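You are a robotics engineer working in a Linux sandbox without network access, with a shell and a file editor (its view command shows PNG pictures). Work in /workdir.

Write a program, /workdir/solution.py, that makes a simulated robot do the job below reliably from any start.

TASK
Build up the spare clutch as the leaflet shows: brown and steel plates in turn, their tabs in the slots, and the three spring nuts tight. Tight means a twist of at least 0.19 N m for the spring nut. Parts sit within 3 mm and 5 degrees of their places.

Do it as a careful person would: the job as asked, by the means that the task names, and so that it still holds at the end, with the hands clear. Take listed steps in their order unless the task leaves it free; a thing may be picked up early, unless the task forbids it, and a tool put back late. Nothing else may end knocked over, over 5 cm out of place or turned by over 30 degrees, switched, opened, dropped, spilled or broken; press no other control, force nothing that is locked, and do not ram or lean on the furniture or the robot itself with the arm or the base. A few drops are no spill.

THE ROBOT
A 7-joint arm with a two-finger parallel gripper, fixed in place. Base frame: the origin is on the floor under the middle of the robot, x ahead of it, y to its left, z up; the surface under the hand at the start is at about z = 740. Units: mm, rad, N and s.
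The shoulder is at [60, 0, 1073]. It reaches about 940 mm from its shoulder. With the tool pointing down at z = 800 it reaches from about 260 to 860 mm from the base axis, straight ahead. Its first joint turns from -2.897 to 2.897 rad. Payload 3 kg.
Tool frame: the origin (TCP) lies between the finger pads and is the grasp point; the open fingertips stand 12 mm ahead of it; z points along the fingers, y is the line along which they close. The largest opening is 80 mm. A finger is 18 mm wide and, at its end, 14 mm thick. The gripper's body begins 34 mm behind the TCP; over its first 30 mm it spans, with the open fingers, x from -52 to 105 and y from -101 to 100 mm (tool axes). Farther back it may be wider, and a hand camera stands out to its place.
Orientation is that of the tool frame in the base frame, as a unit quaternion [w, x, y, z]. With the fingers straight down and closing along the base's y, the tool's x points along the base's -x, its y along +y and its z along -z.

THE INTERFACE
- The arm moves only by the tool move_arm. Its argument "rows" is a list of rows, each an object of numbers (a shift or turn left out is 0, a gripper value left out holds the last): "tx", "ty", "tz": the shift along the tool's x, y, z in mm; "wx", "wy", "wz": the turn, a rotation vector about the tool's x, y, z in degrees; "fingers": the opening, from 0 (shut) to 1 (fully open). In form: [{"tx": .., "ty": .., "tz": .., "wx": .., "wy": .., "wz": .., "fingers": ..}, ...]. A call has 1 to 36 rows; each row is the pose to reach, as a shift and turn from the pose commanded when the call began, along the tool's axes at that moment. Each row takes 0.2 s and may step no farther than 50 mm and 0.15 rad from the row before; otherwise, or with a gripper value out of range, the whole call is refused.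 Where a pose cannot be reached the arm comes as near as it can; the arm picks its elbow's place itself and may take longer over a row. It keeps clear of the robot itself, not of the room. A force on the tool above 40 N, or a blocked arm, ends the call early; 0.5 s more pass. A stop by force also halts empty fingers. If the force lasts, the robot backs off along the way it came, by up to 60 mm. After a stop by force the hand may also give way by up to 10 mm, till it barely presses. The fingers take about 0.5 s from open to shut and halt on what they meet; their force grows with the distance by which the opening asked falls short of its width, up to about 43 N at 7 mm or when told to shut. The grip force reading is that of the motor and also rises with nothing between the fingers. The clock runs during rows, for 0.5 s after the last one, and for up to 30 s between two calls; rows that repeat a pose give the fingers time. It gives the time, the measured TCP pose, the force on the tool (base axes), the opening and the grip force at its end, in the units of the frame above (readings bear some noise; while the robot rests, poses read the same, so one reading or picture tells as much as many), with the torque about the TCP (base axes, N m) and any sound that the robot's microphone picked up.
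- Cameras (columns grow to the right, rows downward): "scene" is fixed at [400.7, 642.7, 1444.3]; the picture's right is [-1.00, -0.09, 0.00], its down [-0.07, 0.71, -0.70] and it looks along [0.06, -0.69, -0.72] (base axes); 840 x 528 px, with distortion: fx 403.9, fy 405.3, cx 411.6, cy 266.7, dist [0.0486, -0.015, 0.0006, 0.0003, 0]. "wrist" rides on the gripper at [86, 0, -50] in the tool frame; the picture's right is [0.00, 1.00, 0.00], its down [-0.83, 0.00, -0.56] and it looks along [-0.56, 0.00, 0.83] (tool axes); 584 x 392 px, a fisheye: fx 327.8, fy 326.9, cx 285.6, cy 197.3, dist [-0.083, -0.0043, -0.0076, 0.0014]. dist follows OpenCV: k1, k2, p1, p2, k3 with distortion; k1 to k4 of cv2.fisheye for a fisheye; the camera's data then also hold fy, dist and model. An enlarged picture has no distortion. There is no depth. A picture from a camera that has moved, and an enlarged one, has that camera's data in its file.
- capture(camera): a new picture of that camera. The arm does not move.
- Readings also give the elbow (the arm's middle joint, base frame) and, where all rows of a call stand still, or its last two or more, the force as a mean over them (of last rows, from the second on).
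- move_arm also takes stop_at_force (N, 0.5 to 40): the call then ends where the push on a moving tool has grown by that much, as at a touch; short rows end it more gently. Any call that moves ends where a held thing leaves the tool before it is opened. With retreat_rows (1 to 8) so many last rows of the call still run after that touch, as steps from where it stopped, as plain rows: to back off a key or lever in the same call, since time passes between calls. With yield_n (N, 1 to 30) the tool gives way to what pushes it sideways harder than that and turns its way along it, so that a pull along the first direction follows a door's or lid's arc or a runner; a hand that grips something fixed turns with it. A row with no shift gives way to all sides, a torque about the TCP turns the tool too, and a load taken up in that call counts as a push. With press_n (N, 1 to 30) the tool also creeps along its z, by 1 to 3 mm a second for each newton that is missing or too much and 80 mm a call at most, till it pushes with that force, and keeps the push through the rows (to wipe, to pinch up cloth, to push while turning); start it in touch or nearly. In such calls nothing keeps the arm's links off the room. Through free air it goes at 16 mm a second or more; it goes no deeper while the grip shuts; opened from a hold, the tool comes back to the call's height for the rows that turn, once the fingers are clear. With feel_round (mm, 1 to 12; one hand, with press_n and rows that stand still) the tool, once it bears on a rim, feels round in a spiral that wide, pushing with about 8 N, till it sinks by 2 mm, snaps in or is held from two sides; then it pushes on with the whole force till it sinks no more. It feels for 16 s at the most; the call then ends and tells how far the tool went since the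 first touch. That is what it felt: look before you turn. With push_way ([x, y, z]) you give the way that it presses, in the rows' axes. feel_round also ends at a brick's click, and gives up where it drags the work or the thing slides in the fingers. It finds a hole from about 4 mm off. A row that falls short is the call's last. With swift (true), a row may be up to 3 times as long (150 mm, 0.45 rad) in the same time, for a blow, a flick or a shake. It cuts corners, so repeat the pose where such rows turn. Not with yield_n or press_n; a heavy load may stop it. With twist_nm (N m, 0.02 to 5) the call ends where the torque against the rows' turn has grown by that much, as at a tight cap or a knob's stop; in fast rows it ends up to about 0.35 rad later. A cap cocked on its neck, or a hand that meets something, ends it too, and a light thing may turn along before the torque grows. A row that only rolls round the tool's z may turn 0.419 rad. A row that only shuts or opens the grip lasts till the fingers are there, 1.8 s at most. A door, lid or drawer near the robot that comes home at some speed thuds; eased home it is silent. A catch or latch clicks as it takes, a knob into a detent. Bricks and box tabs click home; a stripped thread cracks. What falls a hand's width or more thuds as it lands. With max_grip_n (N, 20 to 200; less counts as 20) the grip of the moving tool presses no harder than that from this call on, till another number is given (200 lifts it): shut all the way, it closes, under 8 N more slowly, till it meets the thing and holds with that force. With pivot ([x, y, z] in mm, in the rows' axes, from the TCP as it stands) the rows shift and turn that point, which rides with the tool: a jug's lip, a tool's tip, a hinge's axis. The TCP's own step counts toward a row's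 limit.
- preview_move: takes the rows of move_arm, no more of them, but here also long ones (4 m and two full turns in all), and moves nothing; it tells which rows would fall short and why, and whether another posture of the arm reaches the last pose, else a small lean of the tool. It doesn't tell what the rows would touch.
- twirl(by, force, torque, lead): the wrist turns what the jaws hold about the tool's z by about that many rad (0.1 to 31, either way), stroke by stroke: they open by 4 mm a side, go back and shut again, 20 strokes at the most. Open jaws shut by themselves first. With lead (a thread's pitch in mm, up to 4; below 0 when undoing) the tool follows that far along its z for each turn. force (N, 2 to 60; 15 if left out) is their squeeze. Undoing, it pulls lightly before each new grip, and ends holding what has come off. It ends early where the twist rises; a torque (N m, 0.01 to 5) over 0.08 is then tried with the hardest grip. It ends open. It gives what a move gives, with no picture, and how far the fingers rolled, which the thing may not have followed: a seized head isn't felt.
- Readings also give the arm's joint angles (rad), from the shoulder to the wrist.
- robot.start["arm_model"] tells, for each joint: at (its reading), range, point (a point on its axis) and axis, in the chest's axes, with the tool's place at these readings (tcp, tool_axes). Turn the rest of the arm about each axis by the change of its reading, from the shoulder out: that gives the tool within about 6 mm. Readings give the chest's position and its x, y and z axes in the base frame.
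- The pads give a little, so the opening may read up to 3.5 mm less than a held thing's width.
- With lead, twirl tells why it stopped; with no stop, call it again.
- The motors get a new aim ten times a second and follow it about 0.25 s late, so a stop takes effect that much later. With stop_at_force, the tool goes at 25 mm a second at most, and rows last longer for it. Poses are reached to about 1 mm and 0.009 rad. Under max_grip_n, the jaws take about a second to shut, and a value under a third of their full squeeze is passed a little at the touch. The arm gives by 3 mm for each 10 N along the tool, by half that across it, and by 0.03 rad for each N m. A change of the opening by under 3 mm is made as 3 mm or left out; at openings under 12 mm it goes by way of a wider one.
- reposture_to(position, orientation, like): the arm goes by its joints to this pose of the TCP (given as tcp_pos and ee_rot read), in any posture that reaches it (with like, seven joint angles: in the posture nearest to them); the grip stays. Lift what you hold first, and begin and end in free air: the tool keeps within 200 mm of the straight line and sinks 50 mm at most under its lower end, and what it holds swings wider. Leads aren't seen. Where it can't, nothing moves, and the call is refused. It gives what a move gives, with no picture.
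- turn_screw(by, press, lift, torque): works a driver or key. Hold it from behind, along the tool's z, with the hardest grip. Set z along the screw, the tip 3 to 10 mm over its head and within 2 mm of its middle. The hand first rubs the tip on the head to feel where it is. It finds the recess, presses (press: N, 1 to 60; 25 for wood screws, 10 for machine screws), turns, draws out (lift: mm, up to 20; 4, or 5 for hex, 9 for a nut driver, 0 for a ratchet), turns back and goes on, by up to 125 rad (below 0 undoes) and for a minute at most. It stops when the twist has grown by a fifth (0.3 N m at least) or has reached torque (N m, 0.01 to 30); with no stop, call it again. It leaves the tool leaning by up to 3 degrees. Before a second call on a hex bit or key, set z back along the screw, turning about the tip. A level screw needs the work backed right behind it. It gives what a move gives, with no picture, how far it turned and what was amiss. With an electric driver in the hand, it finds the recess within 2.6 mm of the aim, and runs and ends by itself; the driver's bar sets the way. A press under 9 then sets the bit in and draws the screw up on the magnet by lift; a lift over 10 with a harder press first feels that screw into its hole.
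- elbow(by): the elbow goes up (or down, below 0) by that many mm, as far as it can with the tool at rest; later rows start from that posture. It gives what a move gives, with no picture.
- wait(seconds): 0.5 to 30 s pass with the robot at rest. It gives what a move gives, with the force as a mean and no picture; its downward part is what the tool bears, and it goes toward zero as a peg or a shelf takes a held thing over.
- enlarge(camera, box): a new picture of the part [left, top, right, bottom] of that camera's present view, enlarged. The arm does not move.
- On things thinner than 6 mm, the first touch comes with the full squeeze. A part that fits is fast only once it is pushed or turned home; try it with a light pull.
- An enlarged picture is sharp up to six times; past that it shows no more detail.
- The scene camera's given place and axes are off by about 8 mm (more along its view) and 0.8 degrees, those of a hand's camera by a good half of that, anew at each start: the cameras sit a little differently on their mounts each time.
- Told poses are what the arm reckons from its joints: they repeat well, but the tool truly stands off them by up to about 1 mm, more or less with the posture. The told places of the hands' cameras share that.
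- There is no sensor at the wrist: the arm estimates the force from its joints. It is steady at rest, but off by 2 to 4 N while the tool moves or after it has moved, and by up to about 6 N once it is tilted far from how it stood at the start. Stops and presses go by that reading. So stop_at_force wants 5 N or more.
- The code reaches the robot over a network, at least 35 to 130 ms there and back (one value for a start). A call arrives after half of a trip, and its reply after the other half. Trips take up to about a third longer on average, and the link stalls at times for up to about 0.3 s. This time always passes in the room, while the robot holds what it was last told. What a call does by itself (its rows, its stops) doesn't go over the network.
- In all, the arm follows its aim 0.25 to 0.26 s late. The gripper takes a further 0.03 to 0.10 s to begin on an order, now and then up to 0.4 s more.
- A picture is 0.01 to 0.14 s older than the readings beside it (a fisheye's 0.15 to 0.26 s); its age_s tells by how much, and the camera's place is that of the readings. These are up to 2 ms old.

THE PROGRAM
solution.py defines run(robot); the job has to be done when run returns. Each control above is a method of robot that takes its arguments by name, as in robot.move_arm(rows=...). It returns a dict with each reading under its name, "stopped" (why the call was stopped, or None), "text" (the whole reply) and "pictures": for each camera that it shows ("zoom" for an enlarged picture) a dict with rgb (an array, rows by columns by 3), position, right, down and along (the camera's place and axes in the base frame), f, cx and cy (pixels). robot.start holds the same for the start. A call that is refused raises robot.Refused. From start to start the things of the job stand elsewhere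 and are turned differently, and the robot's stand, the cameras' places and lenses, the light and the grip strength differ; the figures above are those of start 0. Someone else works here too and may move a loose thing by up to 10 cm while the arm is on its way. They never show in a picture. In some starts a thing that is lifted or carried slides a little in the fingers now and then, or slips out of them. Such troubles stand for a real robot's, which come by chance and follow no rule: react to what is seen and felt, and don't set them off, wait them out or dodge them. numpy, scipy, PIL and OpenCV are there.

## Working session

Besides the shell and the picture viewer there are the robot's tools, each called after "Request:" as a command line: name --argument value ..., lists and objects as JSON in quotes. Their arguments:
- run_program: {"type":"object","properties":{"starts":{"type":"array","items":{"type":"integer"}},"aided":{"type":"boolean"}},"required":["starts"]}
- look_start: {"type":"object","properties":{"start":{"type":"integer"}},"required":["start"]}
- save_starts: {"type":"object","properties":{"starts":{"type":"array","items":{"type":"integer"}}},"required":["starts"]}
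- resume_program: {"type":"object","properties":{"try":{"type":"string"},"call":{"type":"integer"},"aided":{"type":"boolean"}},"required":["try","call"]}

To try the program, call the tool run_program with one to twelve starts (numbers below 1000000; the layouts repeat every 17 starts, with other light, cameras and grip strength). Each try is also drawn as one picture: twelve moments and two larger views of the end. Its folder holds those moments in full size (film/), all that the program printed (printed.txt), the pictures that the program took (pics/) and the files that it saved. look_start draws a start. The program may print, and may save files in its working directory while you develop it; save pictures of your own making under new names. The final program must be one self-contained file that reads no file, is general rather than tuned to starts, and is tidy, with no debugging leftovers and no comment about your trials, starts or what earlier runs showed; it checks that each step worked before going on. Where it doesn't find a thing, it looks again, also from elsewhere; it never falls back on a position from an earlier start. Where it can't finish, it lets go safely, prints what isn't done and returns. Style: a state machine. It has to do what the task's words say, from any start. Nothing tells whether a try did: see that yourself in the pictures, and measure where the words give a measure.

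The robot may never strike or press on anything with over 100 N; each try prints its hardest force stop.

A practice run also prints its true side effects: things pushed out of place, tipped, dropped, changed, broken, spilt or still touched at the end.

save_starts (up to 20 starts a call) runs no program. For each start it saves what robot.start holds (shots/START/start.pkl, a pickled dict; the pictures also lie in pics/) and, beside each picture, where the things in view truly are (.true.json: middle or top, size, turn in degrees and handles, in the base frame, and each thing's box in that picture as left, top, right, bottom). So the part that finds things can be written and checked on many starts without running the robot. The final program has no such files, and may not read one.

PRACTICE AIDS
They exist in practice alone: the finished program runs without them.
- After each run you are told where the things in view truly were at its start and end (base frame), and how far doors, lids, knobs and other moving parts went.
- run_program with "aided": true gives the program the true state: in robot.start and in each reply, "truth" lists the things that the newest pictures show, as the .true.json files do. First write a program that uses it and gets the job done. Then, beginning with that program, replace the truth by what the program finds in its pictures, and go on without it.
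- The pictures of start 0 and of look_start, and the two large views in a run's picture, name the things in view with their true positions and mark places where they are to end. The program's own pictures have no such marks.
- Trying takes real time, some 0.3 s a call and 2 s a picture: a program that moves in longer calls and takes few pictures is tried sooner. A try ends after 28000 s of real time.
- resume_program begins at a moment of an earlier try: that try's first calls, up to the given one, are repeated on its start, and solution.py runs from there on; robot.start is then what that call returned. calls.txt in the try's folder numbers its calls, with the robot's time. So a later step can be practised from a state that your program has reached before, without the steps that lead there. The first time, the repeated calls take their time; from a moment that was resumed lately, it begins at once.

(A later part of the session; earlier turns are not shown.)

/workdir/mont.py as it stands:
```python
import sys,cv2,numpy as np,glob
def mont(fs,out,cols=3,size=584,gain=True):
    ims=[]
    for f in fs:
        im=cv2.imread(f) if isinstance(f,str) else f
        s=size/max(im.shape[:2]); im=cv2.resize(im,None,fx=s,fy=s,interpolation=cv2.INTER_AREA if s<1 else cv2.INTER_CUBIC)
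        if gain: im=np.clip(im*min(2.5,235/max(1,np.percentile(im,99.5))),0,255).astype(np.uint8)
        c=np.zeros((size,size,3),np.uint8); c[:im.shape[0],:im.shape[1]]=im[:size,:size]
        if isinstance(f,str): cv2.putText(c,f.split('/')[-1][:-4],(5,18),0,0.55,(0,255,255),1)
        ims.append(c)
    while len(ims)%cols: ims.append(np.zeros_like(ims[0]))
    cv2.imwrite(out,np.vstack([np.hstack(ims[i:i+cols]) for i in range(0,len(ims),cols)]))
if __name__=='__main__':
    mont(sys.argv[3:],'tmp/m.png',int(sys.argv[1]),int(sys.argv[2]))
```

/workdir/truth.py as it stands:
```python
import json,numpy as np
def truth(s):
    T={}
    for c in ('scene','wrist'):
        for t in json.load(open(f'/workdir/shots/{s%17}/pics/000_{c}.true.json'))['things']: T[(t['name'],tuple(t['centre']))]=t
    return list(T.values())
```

```bash
cd /workdir && cat exp/e2.py exp/e3.py; for r in 013 014; do cut -c1-210 runs/${r}_start0/printed.txt | head -42; done
```

```text
def run(robot):
    robot=Log(robot); arm=Arm(robot); eye=Eye(robot,arm); eye.mount=MOUNT0
    B=pose((572.84,-10.23,784.5),turn(z=0.14))
    def snap(p,r,names=()):
        arm.wait(0.5); v=eye.zoom(np.array(p,float),r)
        if names:
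            rep=robot.capture(camera='wrist'); show_truth(rep,names)
        return v
    def fmt(F): return '%s tilt %.2f yaw %.2f'%(F[:3,3],tilt_of(F),heading(F[:3,0]))
    def nearyaw(y,p,period):
        mid=arm.kinematics.bearing(p)+20
        return mid+wrap(y-mid,period)
    # cover
    c=np.array([636,-199,757.])
    arm.go(eye.aimed_at(c,200,-17,15),gap=45); v=snap(c,70)
    F,q=locate(COVER,v,[pose(c,turn(z=y)) for y in range(0,120,4)],10,0.7,[3,3,1,1,1,4]); print(fmt(F),q)
    F=pose(F[:3,3],turn(z=heading(F[:3,0])))
    y=nearyaw(heading(F[:3,0])+90,c,120)   # camera looks along +y of the cover (between two studs)
    F=pose(F[:3,3],turn(z=y-90))
    G=pose(apply(F,(0,-4.5,8+12)),hand_rotation(y))
    arm.go(raised(G,60),gap=36); arm.go(G,stride=10); arm.fingers(0); state(arm,'cover')
    held=inverse(arm.pose)@F
    arm.go(raised(G,120)); v=snap(apply(arm.pose@held,(0,0,5)),60)
    F2,q=refine(COVER,[v],arm.pose@held,[2,2,2,2,2,2]); print('in hand',fmt(inverse(arm.pose@held)@F2),q)
    held=inverse(arm.pose)@F2
    T=B@pose((0,0,12),turn(z=nearyaw(90,B[:3,3],120)-90))@inverse(held)
    arm.go(raised(T,70)); arm.go(raised(T,38),stride=10); snap(B[:3,3]+(0,0,40),60)
    print(arm.feel(raised(T,-2))); state(arm,'cover down'); print(arm.position-T[:3,3])
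    arm.fingers(30); arm.go(raised(arm.pose,80),stride=15); snap(B[:3,3]+(0,0,20),70,('pressure',))
    # springs
    for k,c in enumerate([(367,-141,758.),(513,-133,758.),(523,-428,749.)]):
        c=np.array(c); stud=apply(B,STUDS[k]); y=arm.kinematics.bearing(c)
        G=pose(c+(0,0,12-3),hand_rotation(y))
        arm.go(raised(G,130),gap=28); arm.go(raised(G,45)); v=snap(c,25)
        F,q=locate(SPRING,v,[pose(c)],5,0.3,[2,2,0.5,1,1,1]); print(fmt(F),q)
        G[:2,3]=F[:2,3]
        arm.go(G,stride=10); arm.fingers(0,max_grip_n=20); state(arm,'spring')
        held=inverse(arm.pose)@pose((*F[:2,3],c[2]))
        arm.go(raised(G,130)); v=snap(apply(arm.pose@held,(0,0,0)),25)
        F2,q=refine(SPRING,[v],arm.pose@held,[1,1,1,2,2,1]); print('in hand',fmt(inverse(arm.pose@held)@F2),q)
        T=pose(stud+(0,0,15.6+9),hand_rotation(nearyaw(STUD_ANGLES[k],stud,180)))
        T=shifted(T,-T[:3,:3]@held[:3,3])
        arm.go(raised(T,70)); arm.go(raised(T,35),stride=10); snap(stud+(0,0,48),25)
        print(arm.feel(raised(T,1))); state(arm,'spring down'); print(arm.position-T[:3,3])
        arm.fingers(22); arm.go(raised(arm.pose,70),stride=15); snap(B[:3,3]+(0,0,25),45,('red',))
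    # one nut
    c=np.array([428,-136,749.]); stud=apply(B,STUDS[0])
    y=arm.kinematics.bearing(c); G=pose(c+(0,0,3.5+12),hand_rotation(y))
    arm.go(raised(G,130),gap=24); arm.go(raised(G,45)); v=snap(c+(0,0,5),20)
    F,q=locate(NUT,v,[pose(c,turn(z=a)) for a in range(0,60,6)],5,0.25,[2,2,0.5,1,1,5]); print(fmt(F),q)
    G=pose((*F[:2,3],G[2,3]),hand_rotation(nearyaw(heading(F[:3,0]),c,60)))
    arm.go(raised(G,25)); arm.go(G,stride=8); arm.fingers(0,max_grip_n=200); state(arm,'nut')
    held=inverse(arm.pose)@pose((*F[:2,3],c[2]),turn(z=heading(F[:3,0])))
    arm.go(raised(G,130)); v=snap(apply(arm.pose@held,(0,0,5)),20)
    F2,q=refine(NUT,[v],arm.pose@held,[1,1,1,2,2,1]); print('in hand',fmt(inverse(arm.pose@held)@F2),q)
    T=pose(stud+(0,0,46),hand_rotation(0)); T=shifted(T,-T[:3,:3]@held[:3,3])
    arm.go(raised(T,50)); arm.go(raised(T,4),stride=10); snap(stud+(0,0,48),25)
    print(arm.feel(raised(T,-20),stride=1)); state(arm,'nut down'); print(arm.position-T[:3,3]); snap(stud+(0,0,45),25,('nut',))
    for i in range(5):
        r=arm.read(robot.twirl(by=12.0,force=20,torque=0.25,lead=1.0)); print(r['text']); state(arm,'twirl'); snap(stud+(0,0,42),25,('nut',))
    robot.save()
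def run(robot):
    robot=Log(robot); arm=Arm(robot)
    def tr(): return [t['yaw'] for t in robot.capture(camera='wrist')['truth'] if ('nut' in t['name'] and t['centre'][2]>800)][0]
    P=np.array((591.7,1.2,833.8))
    def stroke(th,step,span=40,sign=1,air=False):
        n=tr(); y=40+wrap(n+30-40,60)
        p=P+(0,0,20 if air else 0)
        G=pose(p,hand_rotation(y)); arm.go(G,gap=18); arm.fingers(0); arm.wait(0.5); t0=arm.reply['torque'][2]
        fr=[pose(p,hand_rotation(y-sign*a)) for a in np.arange(step,span+0.1,step)]
        ok=arm.send(fr,**({'twist_nm':th} if th else {})); t1=arm.reply['torque'][2]; g=arm.gap; st=arm.reply['stopped']
        y1=arm.kinematics.split(arm.pose)[0]
        arm.fingers(18)
        print('air' if air else 'nut','th',th,'step',step,'turned %.1f'%(y-y1),'Tz',t0,t1,'gap',g,'nut',n,'->',tr(),'STOP' if st else '',[l for l in arm.reply['text'].split('\n') if 'sound' in l])
    for th in (0.05,0.08,0.1,0.12,0.15,0.2):
        stroke(th,2,air=True); stroke(th,6,air=True)
    stroke(None,6,60)
    for step in (1,3,8):
        for th in (0.1,0.15,0.2,0.25,0.3,0.35,0.4,0.5):
            stroke(th,step,30)
        stroke(None,3,30,-1); stroke(None,3,20,-1)
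    robot.save()
{'by': 4.0, 'force': 20, 'torque': 0.05, 'lead': 1.0} rolled 1.257 strokes 3 the twist at the wrist rose to the torque asked for [591.9   1.3 834. ] t 301.4 [(-180.0, [572.0, -10.0, 785.0]), (-7.0, [591.0, 2.0,
{'by': -2.0, 'force': 60} rolled -2.007 strokes 2 None [591.4   1.3 834.2] t 310.4 [(-180.0, [572.0, -10.0, 785.0]), (108.0, [591.0, 2.0, 824.0])] []
{'by': 4.0, 'force': 20, 'torque': 0.08, 'lead': 1.0} rolled 1.536 strokes 3 the twist at the wrist rose to the torque asked for [591.8   1.6 832.9] t 326.7 [(-180.0, [572.0, -10.0, 785.0]), (-17.0, [591.0, 2.0
{'by': -2.0, 'force': 60} rolled -2.007 strokes 2 None [591.    1.1 834.1] t 335.4 [(-180.0, [572.0, -10.0, 785.0]), (99.0, [591.0, 2.0, 824.0])] []
{'by': 4.0, 'force': 20, 'torque': 0.12, 'lead': 1.0} rolled 1.955 strokes 3 the twist at the wrist rose to the torque asked for [591.3   1.1 833.3] t 351.2 [(-180.0, [572.0, -10.0, 785.0]), (-26.0, [591.0, 2.0
{'by': -2.0, 'force': 60} rolled -2.007 strokes 4 None [591.5   1.  833.4] t 374.7 [(-180.0, [572.0, -10.0, 785.0]), (86.0, [591.0, 2.0, 824.0])] []
{'by': 4.0, 'force': 20, 'torque': 0.16, 'lead': 1.0} rolled 3.997 strokes 4 None [591.4   1.2 833.5] t 394.9 [(-180.0, [572.0, -10.0, 785.0]), (-26.0, [591.0, 2.0, 823.0])] []
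{'by': -2.0, 'force': 60} rolled -2.007 strokes 3 None [591.4   1.  833.7] t 411.0 [(-180.0, [572.0, -10.0, 785.0]), (86.0, [591.0, 2.0, 824.0])] []
{'by': 4.0, 'force': 20, 'torque': 0.2, 'lead': 1.0} rolled 1.955 strokes 4 the twist at the wrist rose to the torque asked for [591.2   1.2 833.7] t 434.1 [(-180.0, [572.0, -10.0, 785.0]), (-34.0, [591.0, 2.0,
{'by': -2.0, 'force': 60} rolled -0.314 strokes 2 it turns too hard, or the strokes slip, at about 0.25 N m [591.2   1.  833.8] t 447.9 [(-180.0, [572.0, -10.0, 785.0]), (-17.0, [591.0, 2.0, 823.0])] []
{'by': 4.0, 'force': 20, 'torque': 0.25, 'lead': 1.0} rolled 3.997 strokes 4 None [591.4   1.  833.9] t 469.4 [(-180.0, [572.0, -9.0, 785.0]), (-28.0, [591.0, 2.0, 823.0])] []
{'by': -2.0, 'force': 60} rolled -2.007 strokes 2 None [591.9   1.5 834.2] t 478.6 [(-180.0, [572.0, -9.0, 785.0]), (86.0, [591.0, 2.0, 824.0])] []
{'by': 4.0, 'force': 20, 'torque': 0.3, 'lead': 1.0} rolled 3.997 strokes 3 None [590.6   1.5 833.4] t 498.0 [(-179.0, [572.0, -9.0, 785.0]), (-28.0, [591.0, 2.0, 823.0])] []
{'by': -2.0, 'force': 60} rolled -2.007 strokes 2 None [591.2   1.2 833.4] t 506.9 [(-180.0, [572.0, -10.0, 785.0]), (54.0, [591.0, 2.0, 824.0])] []
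{'by': 4.0, 'force': 20, 'torque': 0.4, 'lead': 1.0} rolled 3.997 strokes 3 None [591.6   1.9 833.7] t 527.7 [(-179.0, [572.0, -9.0, 785.0]), (-25.0, [591.0, 2.0, 823.0])] []
{'by': -2.0, 'force': 60} rolled -2.007 strokes 3 None [591.5   2.  833.9] t 544.7 [(-179.0, [572.0, -9.0, 785.0]), (61.0, [591.0, 2.0, 824.0])] []
{'by': 4.0, 'force': 20, 'torque': 0.6, 'lead': 1.0} rolled 1.501 strokes 3 it turns too hard, or the strokes slip, at about 0.37 N m [591.8   1.6 834.1] t 562.9 [(-179.0, [572.0, -9.0, 785.0]), (-37.0, [591.0,
{'by': -2.0, 'force': 60} rolled -0.314 strokes 2 it turns too hard, or the strokes slip, at about 0.43 N m [591.7   1.5 833.7] t 576.3 [(-179.0, [572.0, -9.0, 785.0]), (-28.0, [591.0, 2.0, 823.0])] []
{'by': 4.0, 'force': 60, 'torque': 0.2, 'lead': 1.0} rolled 0.035 strokes 2 the twist at the wrist rose to the torque asked for [591.7   1.4 833.7] t 589.5 [(-179.0, [572.0, -9.0, 785.0]), (-36.0, [591.0, 2.0, 
{'by': -2.0, 'force': 60} rolled -0.314 strokes 2 it turns too hard, or the strokes slip, at about 0.31 N m [591.8   1.5 833.8] t 602.9 [(-179.0, [572.0, -9.0, 785.0]), (-19.0, [591.0, 2.0, 823.0])] []
{'by': 4.0, 'force': 60, 'torque': 0.3, 'lead': 1.0} rolled 1.222 strokes 4 the twist at the wrist rose to the torque asked for [591.5   1.6 833.8] t 627.8 [(-179.0, [572.0, -9.0, 785.0]), (-39.0, [591.0, 2.0, 
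{'by': -2.0, 'force': 60} rolled -0.489 strokes 2 it turns too hard, or the strokes slip, at about 0.44 N m [591.3   1.9 833.7] t 641.3 [(-179.0, [572.0, -9.0, 785.0]), (-25.0, [591.0, 2.0, 823.0])] []
{'by': 4.0, 'force': 60, 'torque': 0.4, 'lead': 1.0} rolled 3.997 strokes 4 None [591.5   1.7 833.7] t 670.8 [(-179.0, [572.0, -9.0, 785.0]), (-39.0, [591.0, 2.0, 823.0])] []
{'by': -2.0, 'force': 60} rolled -2.007 strokes 2 None [590.3   1.7 833.8] t 679.7 [(-179.0, [572.0, -9.0, 785.0]), (32.0, [591.0, 2.0, 824.0])] []
{'by': 4.0, 'force': 10, 'torque': 0.3, 'lead': 1.0} rolled 3.997 strokes 3 None [590.2   1.1 833.9] t 698.2 [(-179.0, [572.0, -9.0, 785.0]), (-23.0, [591.0, 2.0, 823.0])] []
{'by': -2.0, 'force': 60} rolled -2.007 strokes 2 None [591.1   1.7 834.3] t 706.9 [(-179.0, [572.0, -10.0, 785.0]), (99.0, [591.0, 2.0, 824.0])] []
{'by': 4.0, 'force': 30, 'torque': 0.3, 'lead': 1.0} rolled 3.997 strokes 2 None [592.3   1.1 832.9] t 718.6 [(-179.0, [572.0, -10.0, 785.0]), (-30.0, [591.0, 2.0, 823.0])] []
{'by': -2.0, 'force': 60} rolled -2.007 strokes 2 None [591.5   1.6 833.1] t 727.6 [(-179.0, [572.0, -10.0, 785.0]), (86.0, [591.0, 2.0, 824.0])] []
air th 0.05 step 2 turned 0.5 Tz -0.1 -0.07 gap 0.0 nut 64.0 -> 64.0 STOP []
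air th 0.05 step 6 turned 14.7 Tz 0.02 0.03 gap 0.0 nut 64.0 -> 64.0 STOP []
air th 0.08 step 2 turned 40.1 Tz 0.02 -0.03 gap 0.0 nut 64.0 -> 64.0  []
air th 0.08 step 6 turned 36.3 Tz 0.2 -0.04 gap 0.0 nut 64.0 -> 64.0  []
air th 0.1 step 2 turned 39.8 Tz 0.08 -0.08 gap 0.0 nut 64.0 -> 64.0  []
air th 0.1 step 6 turned 20.6 Tz -0.07 -0.11 gap 0.0 nut 64.0 -> 64.0 STOP []
air th 0.12 step 2 turned 24.8 Tz 0.01 -0.06 gap 0.0 nut 64.0 -> 64.0 STOP []
air th 0.12 step 6 turned 35.8 Tz -0.08 -0.06 gap 0.0 nut 64.0 -> 64.0  []
air th 0.15 step 2 turned 39.8 Tz -0.01 0.06 gap 0.0 nut 64.0 -> 64.0  []
air th 0.15 step 6 turned 36.1 Tz 0.09 -0.1 gap 0.0 nut 64.0 -> 64.0  []
air th 0.2 step 2 turned 39.8 Tz 0.12 -0.01 gap 0.0 nut 64.0 -> 64.0  []
air th 0.2 step 6 turned 35.9 Tz 0.11 -0.07 gap 0.0 nut 64.0 -> 64.0  []
nut th None step 6 turned 59.9 Tz -0.14 -0.07 gap 9.3 nut 64.0 -> 4.0  []
nut th 0.1 step 1 turned 2.1 Tz -0.01 -0.06 gap 9.3 nut 4.0 -> 2.0 STOP []
nut th 0.15 step 1 turned 4.1 Tz -0.04 0.07 gap 9.3 nut 2.0 -> -2.0 STOP []
nut th 0.2 step 1 turned 29.5 Tz 0.11 0.17 gap 9.3 nut -2.0 -> -30.0  []
nut th 0.25 step 1 turned 2.1 Tz -0.01 0.17 gap 9.3 nut -30.0 -> -30.0 STOP []
nut th 0.3 step 1 turned 2.1 Tz 0.03 -0.07 gap 9.3 nut -30.0 -> -30.0 STOP []
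nut th 0.35 step 1 turned 4.3 Tz 0.01 0.24 gap 9.3 nut -30.0 -> -31.0 STOP []
nut th 0.4 step 1 turned 14.6 Tz -0.03 0.19 gap 9.6 nut -31.0 -> -37.0 STOP []
nut th 0.5 step 1 turned 29.7 Tz -0.02 0.09 gap 10.6 nut -37.0 -> -39.0  []
nut th None step 3 turned -29.6 Tz -0.11 -0.21 gap 9.3 nut -39.0 -> -13.0  []
nut th None step 3 turned -17.8 Tz -0.02 0.07 gap 9.3 nut -13.0 -> 3.0  []
nut th 0.1 step 3 turned 11.4 Tz 0.0 0.0 gap 9.3 nut 3.0 -> -9.0 STOP []
nut th 0.15 step 3 turned 20.3 Tz 0.01 0.1 gap 9.3 nut -9.0 -> -28.0 STOP []
nut th 0.2 step 3 turned 2.0 Tz -0.05 -0.1 gap 9.3 nut -28.0 -> -30.0 STOP []
nut th 0.25 step 3 turned 3.0 Tz -0.05 -0.14 gap 9.3 nut -30.0 -> -32.0 STOP []
nut th 0.3 step 3 turned 7.9 Tz 0.09 0.13 gap 9.3 nut -32.0 -> -36.0 STOP []
nut th 0.35 step 3 turned 3.9 Tz -0.1 0.0 gap 9.3 nut -36.0 -> -36.0 STOP []
nut th 0.4 step 3 turned 30.1 Tz 0.08 0.04 gap 10.6 nut -36.0 -> -38.0  []
nut th 0.5 step 3 turned 30.1 Tz 0.06 -0.01 gap 10.6 nut -38.0 -> -38.0  []
nut th None step 3 turned -30.1 Tz 0.1 -0.01 gap 9.3 nut -38.0 -> -11.0  []
nut th None step 3 turned -17.8 Tz -0.2 -0.05 gap 9.3 nut -11.0 -> 6.0  []
nut th 0.1 step 8 turned 23.7 Tz 0.0 0.01 gap 9.3 nut 6.0 -> -17.0 STOP []
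nut th 0.15 step 8 turned 0.9 Tz -0.15 -0.09 gap 9.3 nut -17.0 -> -18.0 STOP []
nut th 0.2 step 8 turned 2.8 Tz -0.09 -0.12 gap 9.3 nut -18.0 -> -21.0 STOP []
nut th 0.25 step 8 turned 14.5 Tz -0.07 -0.29 gap 9.3 nut -21.0 -> -34.0 STOP []
nut th 0.3 step 8 turned 6.3 Tz -0.02 0.14 gap 9.3 nut -34.0 -> -38.0 STOP []
nut th 0.35 step 8 turned 23.8 Tz -0.03 0.1 gap 10.2 nut -38.0 -> -38.0  []
nut th 0.4 step 8 turned 3.3 Tz -0.14 0.08 gap 9.3 nut -38.0 -> -38.0 STOP []
nut th 0.5 step 8 turned 23.9 Tz 0.14 0.08 gap 10.2 nut -38.0 -> -38.0  []
nut th None step 3 turned -29.8 Tz -0.08 -0.25 gap 9.3 nut -38.0 -> -12.0  []
```

```bash
cd /workdir && ls -la . src exp runs && wc -l src/*.py && cat build.py dev.py
```

```text
.:
total 184
drwxr-xr-x  9 agent agent  4096 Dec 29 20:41 .
drwxr-xr-x 22 root  root   4096 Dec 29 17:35 ..
-rw-r--r--  1 agent agent  3448 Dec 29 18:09 ba.py
-rw-r--r--  1 agent agent   641 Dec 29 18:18 build.py
-rw-r--r--  1 agent agent  2292 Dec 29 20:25 dev.py
drwxr-xr-x  2 agent agent  4096 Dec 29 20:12 exp
-rw-r--r--  1 agent agent  6093 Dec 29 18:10 fitdev.py
-rw-r--r--  1 agent agent  1492 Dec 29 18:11 geo.py
-rw-r--r--  1 agent agent  2806 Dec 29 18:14 lib_dev.py
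-rw-r--r--  1 agent agent   829 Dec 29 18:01 mont.py
-rw-r--r--  1 agent agent  2906 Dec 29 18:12 parts_dev.py
-rw-r--r--  1 agent agent  1131 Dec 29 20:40 pfit.py
drwxr-xr-x  2 agent agent  4096 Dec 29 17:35 pics
drwxr-xr-x 42 agent agent  4096 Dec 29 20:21 runs
drwxr-xr-x 19 agent agent  4096 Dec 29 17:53 shots
-rw-r--r--  1 agent agent 71205 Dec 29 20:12 solution.py
drwxr-xr-x  2 agent agent  4096 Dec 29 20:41 src
drwxr-xr-x  3 agent agent  4096 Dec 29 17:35 start0
-rw-r--r--  1 agent agent   828 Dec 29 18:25 t1.py
-rw-r--r--  1 agent agent   875 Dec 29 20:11 t2.py
-rw-r--r--  1 agent agent   605 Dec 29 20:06 t3.py
-rw-r--r--  1 agent agent   740 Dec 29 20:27 t4.py
-rw-r--r--  1 agent agent  1672 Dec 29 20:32 t5.py
-rw-r--r--  1 agent agent   932 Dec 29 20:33 t6.py
-rw-r--r--  1 agent agent  2242 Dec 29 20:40 t7.py
-rw-r--r--  1 agent agent  1165 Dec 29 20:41 t8.py
drwxr-xr-x  2 agent agent  4096 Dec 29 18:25 tmp
-rw-r--r--  1 agent agent   236 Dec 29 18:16 truth.py

exp:
total 52
drwxr-xr-x 2 agent agent  4096 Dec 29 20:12 .
drwxr-xr-x 9 agent agent  4096 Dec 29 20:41 ..
-rw-r--r-- 1 agent agent   733 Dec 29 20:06 c1.py
-rw-r--r-- 1 agent agent  1472 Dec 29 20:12 c2.py
-rw-r--r-- 1 agent agent   849 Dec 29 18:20 common.py
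-rw-r--r-- 1 agent agent  1694 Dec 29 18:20 e1.py
-rw-r--r-- 1 agent agent  3933 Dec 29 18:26 e2.py
-rw-r--r-- 1 agent agent  1222 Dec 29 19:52 e3.py
-rw-r--r-- 1 agent agent   300 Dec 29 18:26 m0.py
-rw-r--r-- 1 agent agent 14927 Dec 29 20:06 truths.py

runs:
total 168
drwxr-xr-x 42 agent agent 4096 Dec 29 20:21 .
drwxr-xr-x  9 agent agent 4096 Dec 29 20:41 ..
drwxr-xr-x  4 agent agent 4096 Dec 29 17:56 002_start0
drwxr-xr-x  3 agent agent 4096 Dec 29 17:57 003_start8
drwxr-xr-x  4 agent agent 4096 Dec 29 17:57 004_start0
drwxr-xr-x  4 agent agent 4096 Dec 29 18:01 005_start0
drwxr-xr-x  4 agent agent 4096 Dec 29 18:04 006_start0
drwxr-xr-x  4 agent agent 4096 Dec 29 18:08 007_start0
drwxr-xr-x  4 agent agent 4096 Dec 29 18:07 007_start4
drwxr-xr-x  4 agent agent 4096 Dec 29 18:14 008_start0
drwxr-xr-x  4 agent agent 4096 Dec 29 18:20 009_start0
drwxr-xr-x  4 agent agent 4096 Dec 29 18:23 010_start0
drwxr-xr-x  4 agent agent 4096 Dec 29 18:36 011_start0
drwxr-xr-x  4 agent agent 4096 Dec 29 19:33 012_start0
drwxr-xr-x  4 agent agent 4096 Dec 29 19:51 013_start0
drwxr-xr-x  4 agent agent 4096 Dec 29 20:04 014_start0
drwxr-xr-x  4 agent agent 4096 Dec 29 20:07 015_start0
drwxr-xr-x  4 agent agent 4096 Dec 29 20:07 015_start1
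drwxr-xr-x  4 agent agent 4096 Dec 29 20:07 015_start2
drwxr-xr-x  4 agent agent 4096 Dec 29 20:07 015_start3
drwxr-xr-x  4 agent agent 4096 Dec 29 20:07 015_start4
drwxr-xr-x  4 agent agent 4096 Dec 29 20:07 015_start5
drwxr-xr-x  4 agent agent 4096 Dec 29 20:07 015_start6
drwxr-xr-x  4 agent agent 4096 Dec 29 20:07 015_start7
drwxr-xr-x  4 agent agent 4096 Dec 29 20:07 015_start8
drwxr-xr-x  4 agent agent 4096 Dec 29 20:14 016_start8
drwxr-xr-x  4 agent agent 4096 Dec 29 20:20 017_start0
drwxr-xr-x  4 agent agent 4096 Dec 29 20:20 017_start1
drwxr-xr-x  4 agent agent 4096 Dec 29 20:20 017_start2
drwxr-xr-x  4 agent agent 4096 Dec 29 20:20 017_start3
drwxr-xr-x  4 agent agent 4096 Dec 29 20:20 017_start4
drwxr-xr-x  4 agent agent 4096 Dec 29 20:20 017_start5
drwxr-xr-x  4 agent agent 4096 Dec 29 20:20 017_start6
drwxr-xr-x  4 agent agent 4096 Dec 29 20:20 017_start7
drwxr-xr-x  4 agent agent 4096 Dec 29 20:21 018_start10
drwxr-xr-x  4 agent agent 4096 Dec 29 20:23 018_start11
drwxr-xr-x  4 agent agent 4096 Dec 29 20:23 018_start12
drwxr-xr-x  4 agent agent 4096 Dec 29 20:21 018_start13
drwxr-xr-x  4 agent agent 4096 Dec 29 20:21 018_start14
drwxr-xr-x  4 agent agent 4096 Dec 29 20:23 018_start15
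drwxr-xr-x  4 agent agent 4096 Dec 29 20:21 018_start16
drwxr-xr-x  4 agent agent 4096 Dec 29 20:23 018_start9

src:
total 88
drwxr-xr-x 2 agent agent  4096 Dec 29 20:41 .
drwxr-xr-x 9 agent agent  4096 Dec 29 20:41 ..
-rw-r--r-- 1 agent agent  2525 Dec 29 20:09 10_geometry.py
-rw-r--r-- 1 agent agent  6212 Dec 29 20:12 20_arm.py
-rw-r--r-- 1 agent agent 15221 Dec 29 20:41 30_shapes.py
-rw-r--r-- 1 agent agent 13605 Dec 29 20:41 40_vision.py
-rw-r--r-- 1 agent agent  2378 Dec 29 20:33 45_calib.py
-rw-r--r-- 1 agent agent  4475 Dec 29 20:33 50_layout.py
-rw-r--r-- 1 agent agent  3555 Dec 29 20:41 52_parts.py
-rw-r--r-- 1 agent agent  3961 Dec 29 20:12 55_terrain.py
-rw-r--r-- 1 agent agent  2305 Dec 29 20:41 57_find.py
-rw-r--r-- 1 agent agent  8917 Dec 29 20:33 60_bench.py
   94 src/10_geometry.py
  131 src/20_arm.py
  321 src/30_shapes.py
  269 src/40_vision.py
   47 src/45_calib.py
   84 src/50_layout.py
   70 src/52_parts.py
   83 src/55_terrain.py
   34 src/57_find.py
  166 src/60_bench.py
 1299 total
import sys,glob
def source(upto='99'):
    return ''.join(open(f).read() for f in sorted(glob.glob('/workdir/src/*.py')) if f.split('/')[-1][:2]<=upto)
def load(upto='99'):
    import types
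    m=types.ModuleType('sol'); sys.modules['sol']=m; src=source(upto); open('/workdir/tmp/sol_src.py','w').write(src)
    exec(compile(src,'/workdir/tmp/sol_src.py','exec'),m.__dict__); return m
if __name__=='__main__':
    src=source(sys.argv[1] if len(sys.argv)>1 else '99')
    for f in sys.argv[2:]: src+='\n\n'+open(f).read()
    open('/workdir/solution.py','w').write(src); compile(src,'solution.py','exec'); print(len(src.split('\n')),'lines')
import pickle,numpy as np,cv2,time,build
from scipy.spatial.transform import Rotation
from mont import mont
from truth import truth
np.set_printoptions(precision=2,suppress=True,linewidth=200)
S=build.load()
def toolpose(r):
    w,x,y,z=r['ee_rot']; return S.pose(r['tcp_pos'],Rotation.from_quat([x,y,z,w]).as_matrix())
def views_of(path,mount=None,kinds=('zoom',)):
    st,L=pickle.load(open(path,'rb')); last=st; V=[]
    if mount is None: mount=S.inverse(toolpose(st))@S.camera_pose(st['pictures']['wrist'])
    for n,kw,r in L:
        if isinstance(r,dict) and 'tcp_pos' in r: last=r
        if n in('enlarge','capture'):
            for k,p in r['pictures'].items():
                if k in kinds:
                    T=toolpose(last); V.append(S.View(p,T@mount,T,last['finger_gap']))
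    return st,V,mount
def bgr(v): 
    im=v.rgb[...,::-1]; return np.ascontiguousarray(np.clip(im*min(2.5,235/max(1,np.percentile(im,99.5))),0,255).astype(np.uint8))
def draw(v,items,scale=1,cover=None):
    im=cv2.resize(bgr(v),None,fx=scale,fy=scale,interpolation=cv2.INTER_CUBIC)
    for k,(shape,frame) in enumerate(items):
        p,d=S.visible_edges(shape,frame,v,cover)
        for q in (v.project(p)+0.5)*scale-0.5:
            cv2.circle(im,(int(q[0]*8),int(q[1]*8)),7,[(0,255,255),(255,0,255),(0,255,0),(255,255,0)][k%4],-1,cv2.LINE_AA,3)
    return im
def fmt(F): return '%s tilt %.2f yaw %.2f'%(F[:3,3],S.tilt_of(F),S.heading(F[:3,0]))
import json,glob,os
def run_views(folder,mount=None,gap=80,kind='zoom'):
    """views from a run's pics folder"""
    def pic(f):
        p=json.load(open(f)); p['rgb']=cv2.imread(f[:-5]+'.png')[...,::-1].copy(); return p
    n=int(folder.rstrip('/').split('start')[-1])
    st=pickle.load(open(f'/workdir/shots/{n%17}/start.pkl','rb'))
    nominal=S.inverse(toolpose(st))@S.camera_pose(st['pictures']['wrist'])
    V={}
    for f in sorted(glob.glob(folder+f'/pics/*_{kind}.json')):
        p=pic(f); T=S.camera_pose(p)@S.inverse(nominal)
        V[int(os.path.basename(f)[:3])]=S.View(p,T@(nominal if mount is None else mount),T,gap)
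    return V,nominal
def unpack(d): return S.View(d['pic'],d['camera'],d['tool'],d['gap'],d['cast'])
def data(n):
    f=sorted(glob.glob(f'/workdir/runs/*_start{n}/data.pkl'))[-1]
    return pickle.load(open(f,'rb'))
```

```bash
cd /workdir && cat src/00* 2>/dev/null; cat src/10_*.py src/20_*.py
```

```text
import functools
import itertools
import math

import cv2
import numpy as np
from scipy import ndimage, optimize
from scipy.spatial.transform import Rotation

# ----------------------------------------------------------------------------------------------
# Geometry. Poses are 4 x 4 matrices, lengths are in mm, angles in degrees.
# ----------------------------------------------------------------------------------------------

UP = np.array([0.0, 0.0, 1.0])


def pose(position=(0, 0, 0), rotation=None):
    result = np.eye(4)
    result[:3, 3] = position
    if rotation is not None:
        result[:3, :3] = rotation
    return result


def turn(x=0.0, y=0.0, z=0.0):
    """The rotation matrix of a rotation vector."""
    return cv2.Rodrigues(np.radians([x, y, z]).astype(float))[0]


def turn_vector(rotation):
    return Rotation.from_matrix(rotation[:3, :3]).as_rotvec(degrees=True)


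def turn_onto(source, target):
    """The smallest rotation that takes one direction to another."""
    axis = np.cross(source, target)
    size = np.linalg.norm(axis)
    return turn(*(axis / size * angle_between(source, target))) if size > 1e-9 else np.eye(3)


def inverse(frame):
    return pose(-frame[:3, :3].T @ frame[:3, 3], frame[:3, :3].T)


def apply(frame, points):
    return np.asarray(points, float) @ frame[:3, :3].T + frame[:3, 3]


def shifted(frame, shift):
    return pose(frame[:3, 3] + shift, frame[:3, :3])


def raised(frame, height):
    return shifted(frame, height * UP)


def unit(vector):
    return np.asarray(vector, float) / (np.linalg.norm(vector, axis=-1, keepdims=True) + 1e-12)


def angle_between(a, b):
    return math.degrees(math.atan2(np.linalg.norm(np.cross(a, b)), np.dot(a, b)))


def heading(vector):
    return math.degrees(math.atan2(vector[1], vector[0]))


def polar(radius, angle, z=0.0):
    return np.array([radius * math.cos(math.radians(angle)), radius * math.sin(math.radians(angle)), z])


def wrap(angle, period=360.0):
    return (angle + period / 2) % period - period / 2


def tilt_of(frame):
    return angle_between(frame[:3, 2], UP)


def flat_distance(a, b):
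    return math.hypot(a[0] - b[0], a[1] - b[1])


def hand_rotation(yaw, pitch=0.0):
    """Fingers down, the camera looking along yaw. A positive pitch leans the hand away from the
    camera, so that the camera rises and looks down more steeply."""
    return turn(z=yaw) @ turn(y=pitch) @ np.diag([-1.0, 1.0, -1.0])


class Setback(Exception):
    """A step did not work out; the message says how."""


# ----------------------------------------------------------------------------------------------
# The arm
# ----------------------------------------------------------------------------------------------

FULL_GAP = 80.0
FINGERTIP = 12.0
MAX_ROWS = 36
YAW_MIDDLE = 45.0       # the middle of the last joint's range, as a yaw from the arm's own heading


class Kinematics:
    """Tells whether the arm reaches a pose with some room left in every joint."""

    MARGIN = np.array([0.15, 0.1, 0.3, 0.1, 0.3, 0.25, 0.25])
    STRETCHED_ELBOW = 0.62

    def __init__(self, start):
        model = start["arm_model"]
        chest = pose(start["chest position"])
        self.zero = np.array(model["at"])
        self.points = apply(chest, model["point"])
        self.axes = unit(model["axis"])
        self.tool = chest @ pose(model["tcp"], Rotation.from_matrix(np.array(model["tool_axes"]).T).as_matrix())
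        self.shoulder = self.points[1]
        self.low, self.high = np.array(model["range"]).T + [self.MARGIN, -self.MARGIN]
        self.low[3] = self.STRETCHED_ELBOW

    def forward(self, joints):
        frame = np.eye(4)
        axes, points = np.zeros((7, 3)), np.zeros((7, 3))
        for i in range(7):
            axes[i], points[i] = frame[:3, :3] @ self.axes[i], apply(frame, self.points[i])
            rotation = cv2.Rodrigues(self.axes[i] * (joints[i] - self.zero[i]))[0]
            frame = frame @ pose(self.points[i] - rotation @ self.points[i], rotation)
        return frame @ self.tool, axes, points

    def bearing(self, position):
        return heading(position - self.shoulder)

    def split(self, frame):
        """A tool pose's yaw, counted the way the last joint can turn, and its lean from that yaw."""
        lean = turn_onto(-UP, frame[:3, 2])
        middle = self.bearing(frame[:3, 3]) + YAW_MIDDLE
        return middle + wrap(heading(-(lean.T @ frame[:3, 0])) - middle), turn_vector(lean)

    def solve(self, frame):
        """The joint angles of an elbow-up posture at this pose, or None."""
        bearing = self.bearing(frame[:3, 3])
        yaw, lean = self.split(frame)
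        joints = np.array([math.radians(bearing), 0.3, 0.0, 2.1, 0.0, 0.75, math.radians(bearing - yaw)])
        stiffness = np.array([1.0, 1.0, 0.3, 1.0, 1.0, 1.0, 1.0])
        for share in [0.0, 0.25, 0.5, 0.75] + [1.0] * 16:
            now, axes, points = self.forward(joints)
            rotation = turn(*(share * lean)) @ hand_rotation(yaw)
            error = np.r_[(frame[:3, 3] - now[:3, 3]) / 300, cv2.Rodrigues(rotation @ now[:3, :3].T)[0].ravel()]
            if share == 1.0 and np.abs(error).max() < 1e-3:
                return joints
            jacobian = np.vstack([np.cross(axes, now[:3, 3] - points).T / 300, axes.T]) * stiffness
            step = stiffness * (jacobian.T @ np.linalg.solve(jacobian @ jacobian.T + 1e-4 * np.eye(6), error))
            joints = np.clip(joints + step * min(1.0, 0.5 / np.abs(step).max()), self.low, self.high)
        return None

    def reaches(self, *frames):
        return all(self.solve(frame) is not None for frame in frames)


class Arm:
    """Moves the tool to poses in the base frame and keeps the latest readings."""

    def __init__(self, robot):
        self.robot = robot
        self.kinematics = Kinematics(robot.start)
        self.read(robot.start)

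    def read(self, reply):
        w, x, y, z = reply["ee_rot"]
        self.reply = reply
        self.pose = pose(reply["tcp_pos"], Rotation.from_quat([x, y, z, w]).as_matrix())
        self.position = self.pose[:3, 3]
        self.gap = reply["finger_gap"]
        self.force = np.array(reply.get("mean force", reply["force"]))
        return reply

    def send(self, frames, gap=None, **options):
        """Runs through the poses. Tells whether it came to the last one without a stop."""
        origin = self.pose
        for first in range(0, len(frames), MAX_ROWS):
            chunk = frames[first:first + MAX_ROWS]
            rows = []
            for frame in chunk:
                relative = inverse(origin) @ frame
                values = np.round(np.r_[relative[:3, 3], turn_vector(relative)], 3).tolist()
                rows.append(dict(zip(("tx", "ty", "tz", "wx", "wy", "wz"), values)))
                if gap is not None:
                    rows[-1]["fingers"] = float(np.clip(gap / FULL_GAP, 0.0, 1.0))
            reply = self.read(self.robot.move_arm(rows=rows, **options))
            if reply["stopped"] or "out of reach" in reply["text"]:
                return False
            origin = chunk[-1]
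        return True

    def path(self, start, goal, stride=40.0, swing=7.5):
        """Poses along a straight line that sets out and arrives gently."""
        (yaw_0, lean_0), (yaw_1, lean_1) = self.kinematics.split(start), self.kinematics.split(goal)
        shift = goal[:3, 3] - start[:3, 3]
        rows = max(np.linalg.norm(shift) / stride, (abs(yaw_1 - yaw_0) + np.linalg.norm(lean_1 - lean_0)) / swing)
        count = math.ceil(rows + 1.0)
        speeds = np.minimum(1.0, np.minimum(np.arange(count) + 0.5, count - np.arange(count) - 0.5))
        return [pose(start[:3, 3] + s * shift,
                     turn(*(lean_0 + s * (lean_1 - lean_0))) @ hand_rotation(yaw_0 + s * (yaw_1 - yaw_0)))
                for s in np.cumsum(speeds) / speeds.sum()]

    def go(self, *goals, stride=40.0, gap=None, rest=3, **options):
        """Goes through the goals and comes to rest; a stop on the way is a setback."""
        frames = [self.pose]
        for goal in goals:
            frames += self.path(frames[-1], goal, stride)
        if not self.send(frames[1:] + [goals[-1]] * rest, gap, **options):
            raise Setback("the arm stopped on its way: %s" % (self.reply["stopped"] or "out of reach"))

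    def feel(self, goal, force=6.0, stride=2.0):
        """Creeps towards the goal. Tells whether it met something on the way."""
        return not self.send(self.path(self.pose, goal, stride, 2.0) + [goal], stop_at_force=force)

    def fingers(self, gap, rows=3, **options):
        self.send([self.pose] * rows, gap, **options)

    def wait(self, seconds=0.5):
        self.read(self.robot.wait(seconds=seconds))
```

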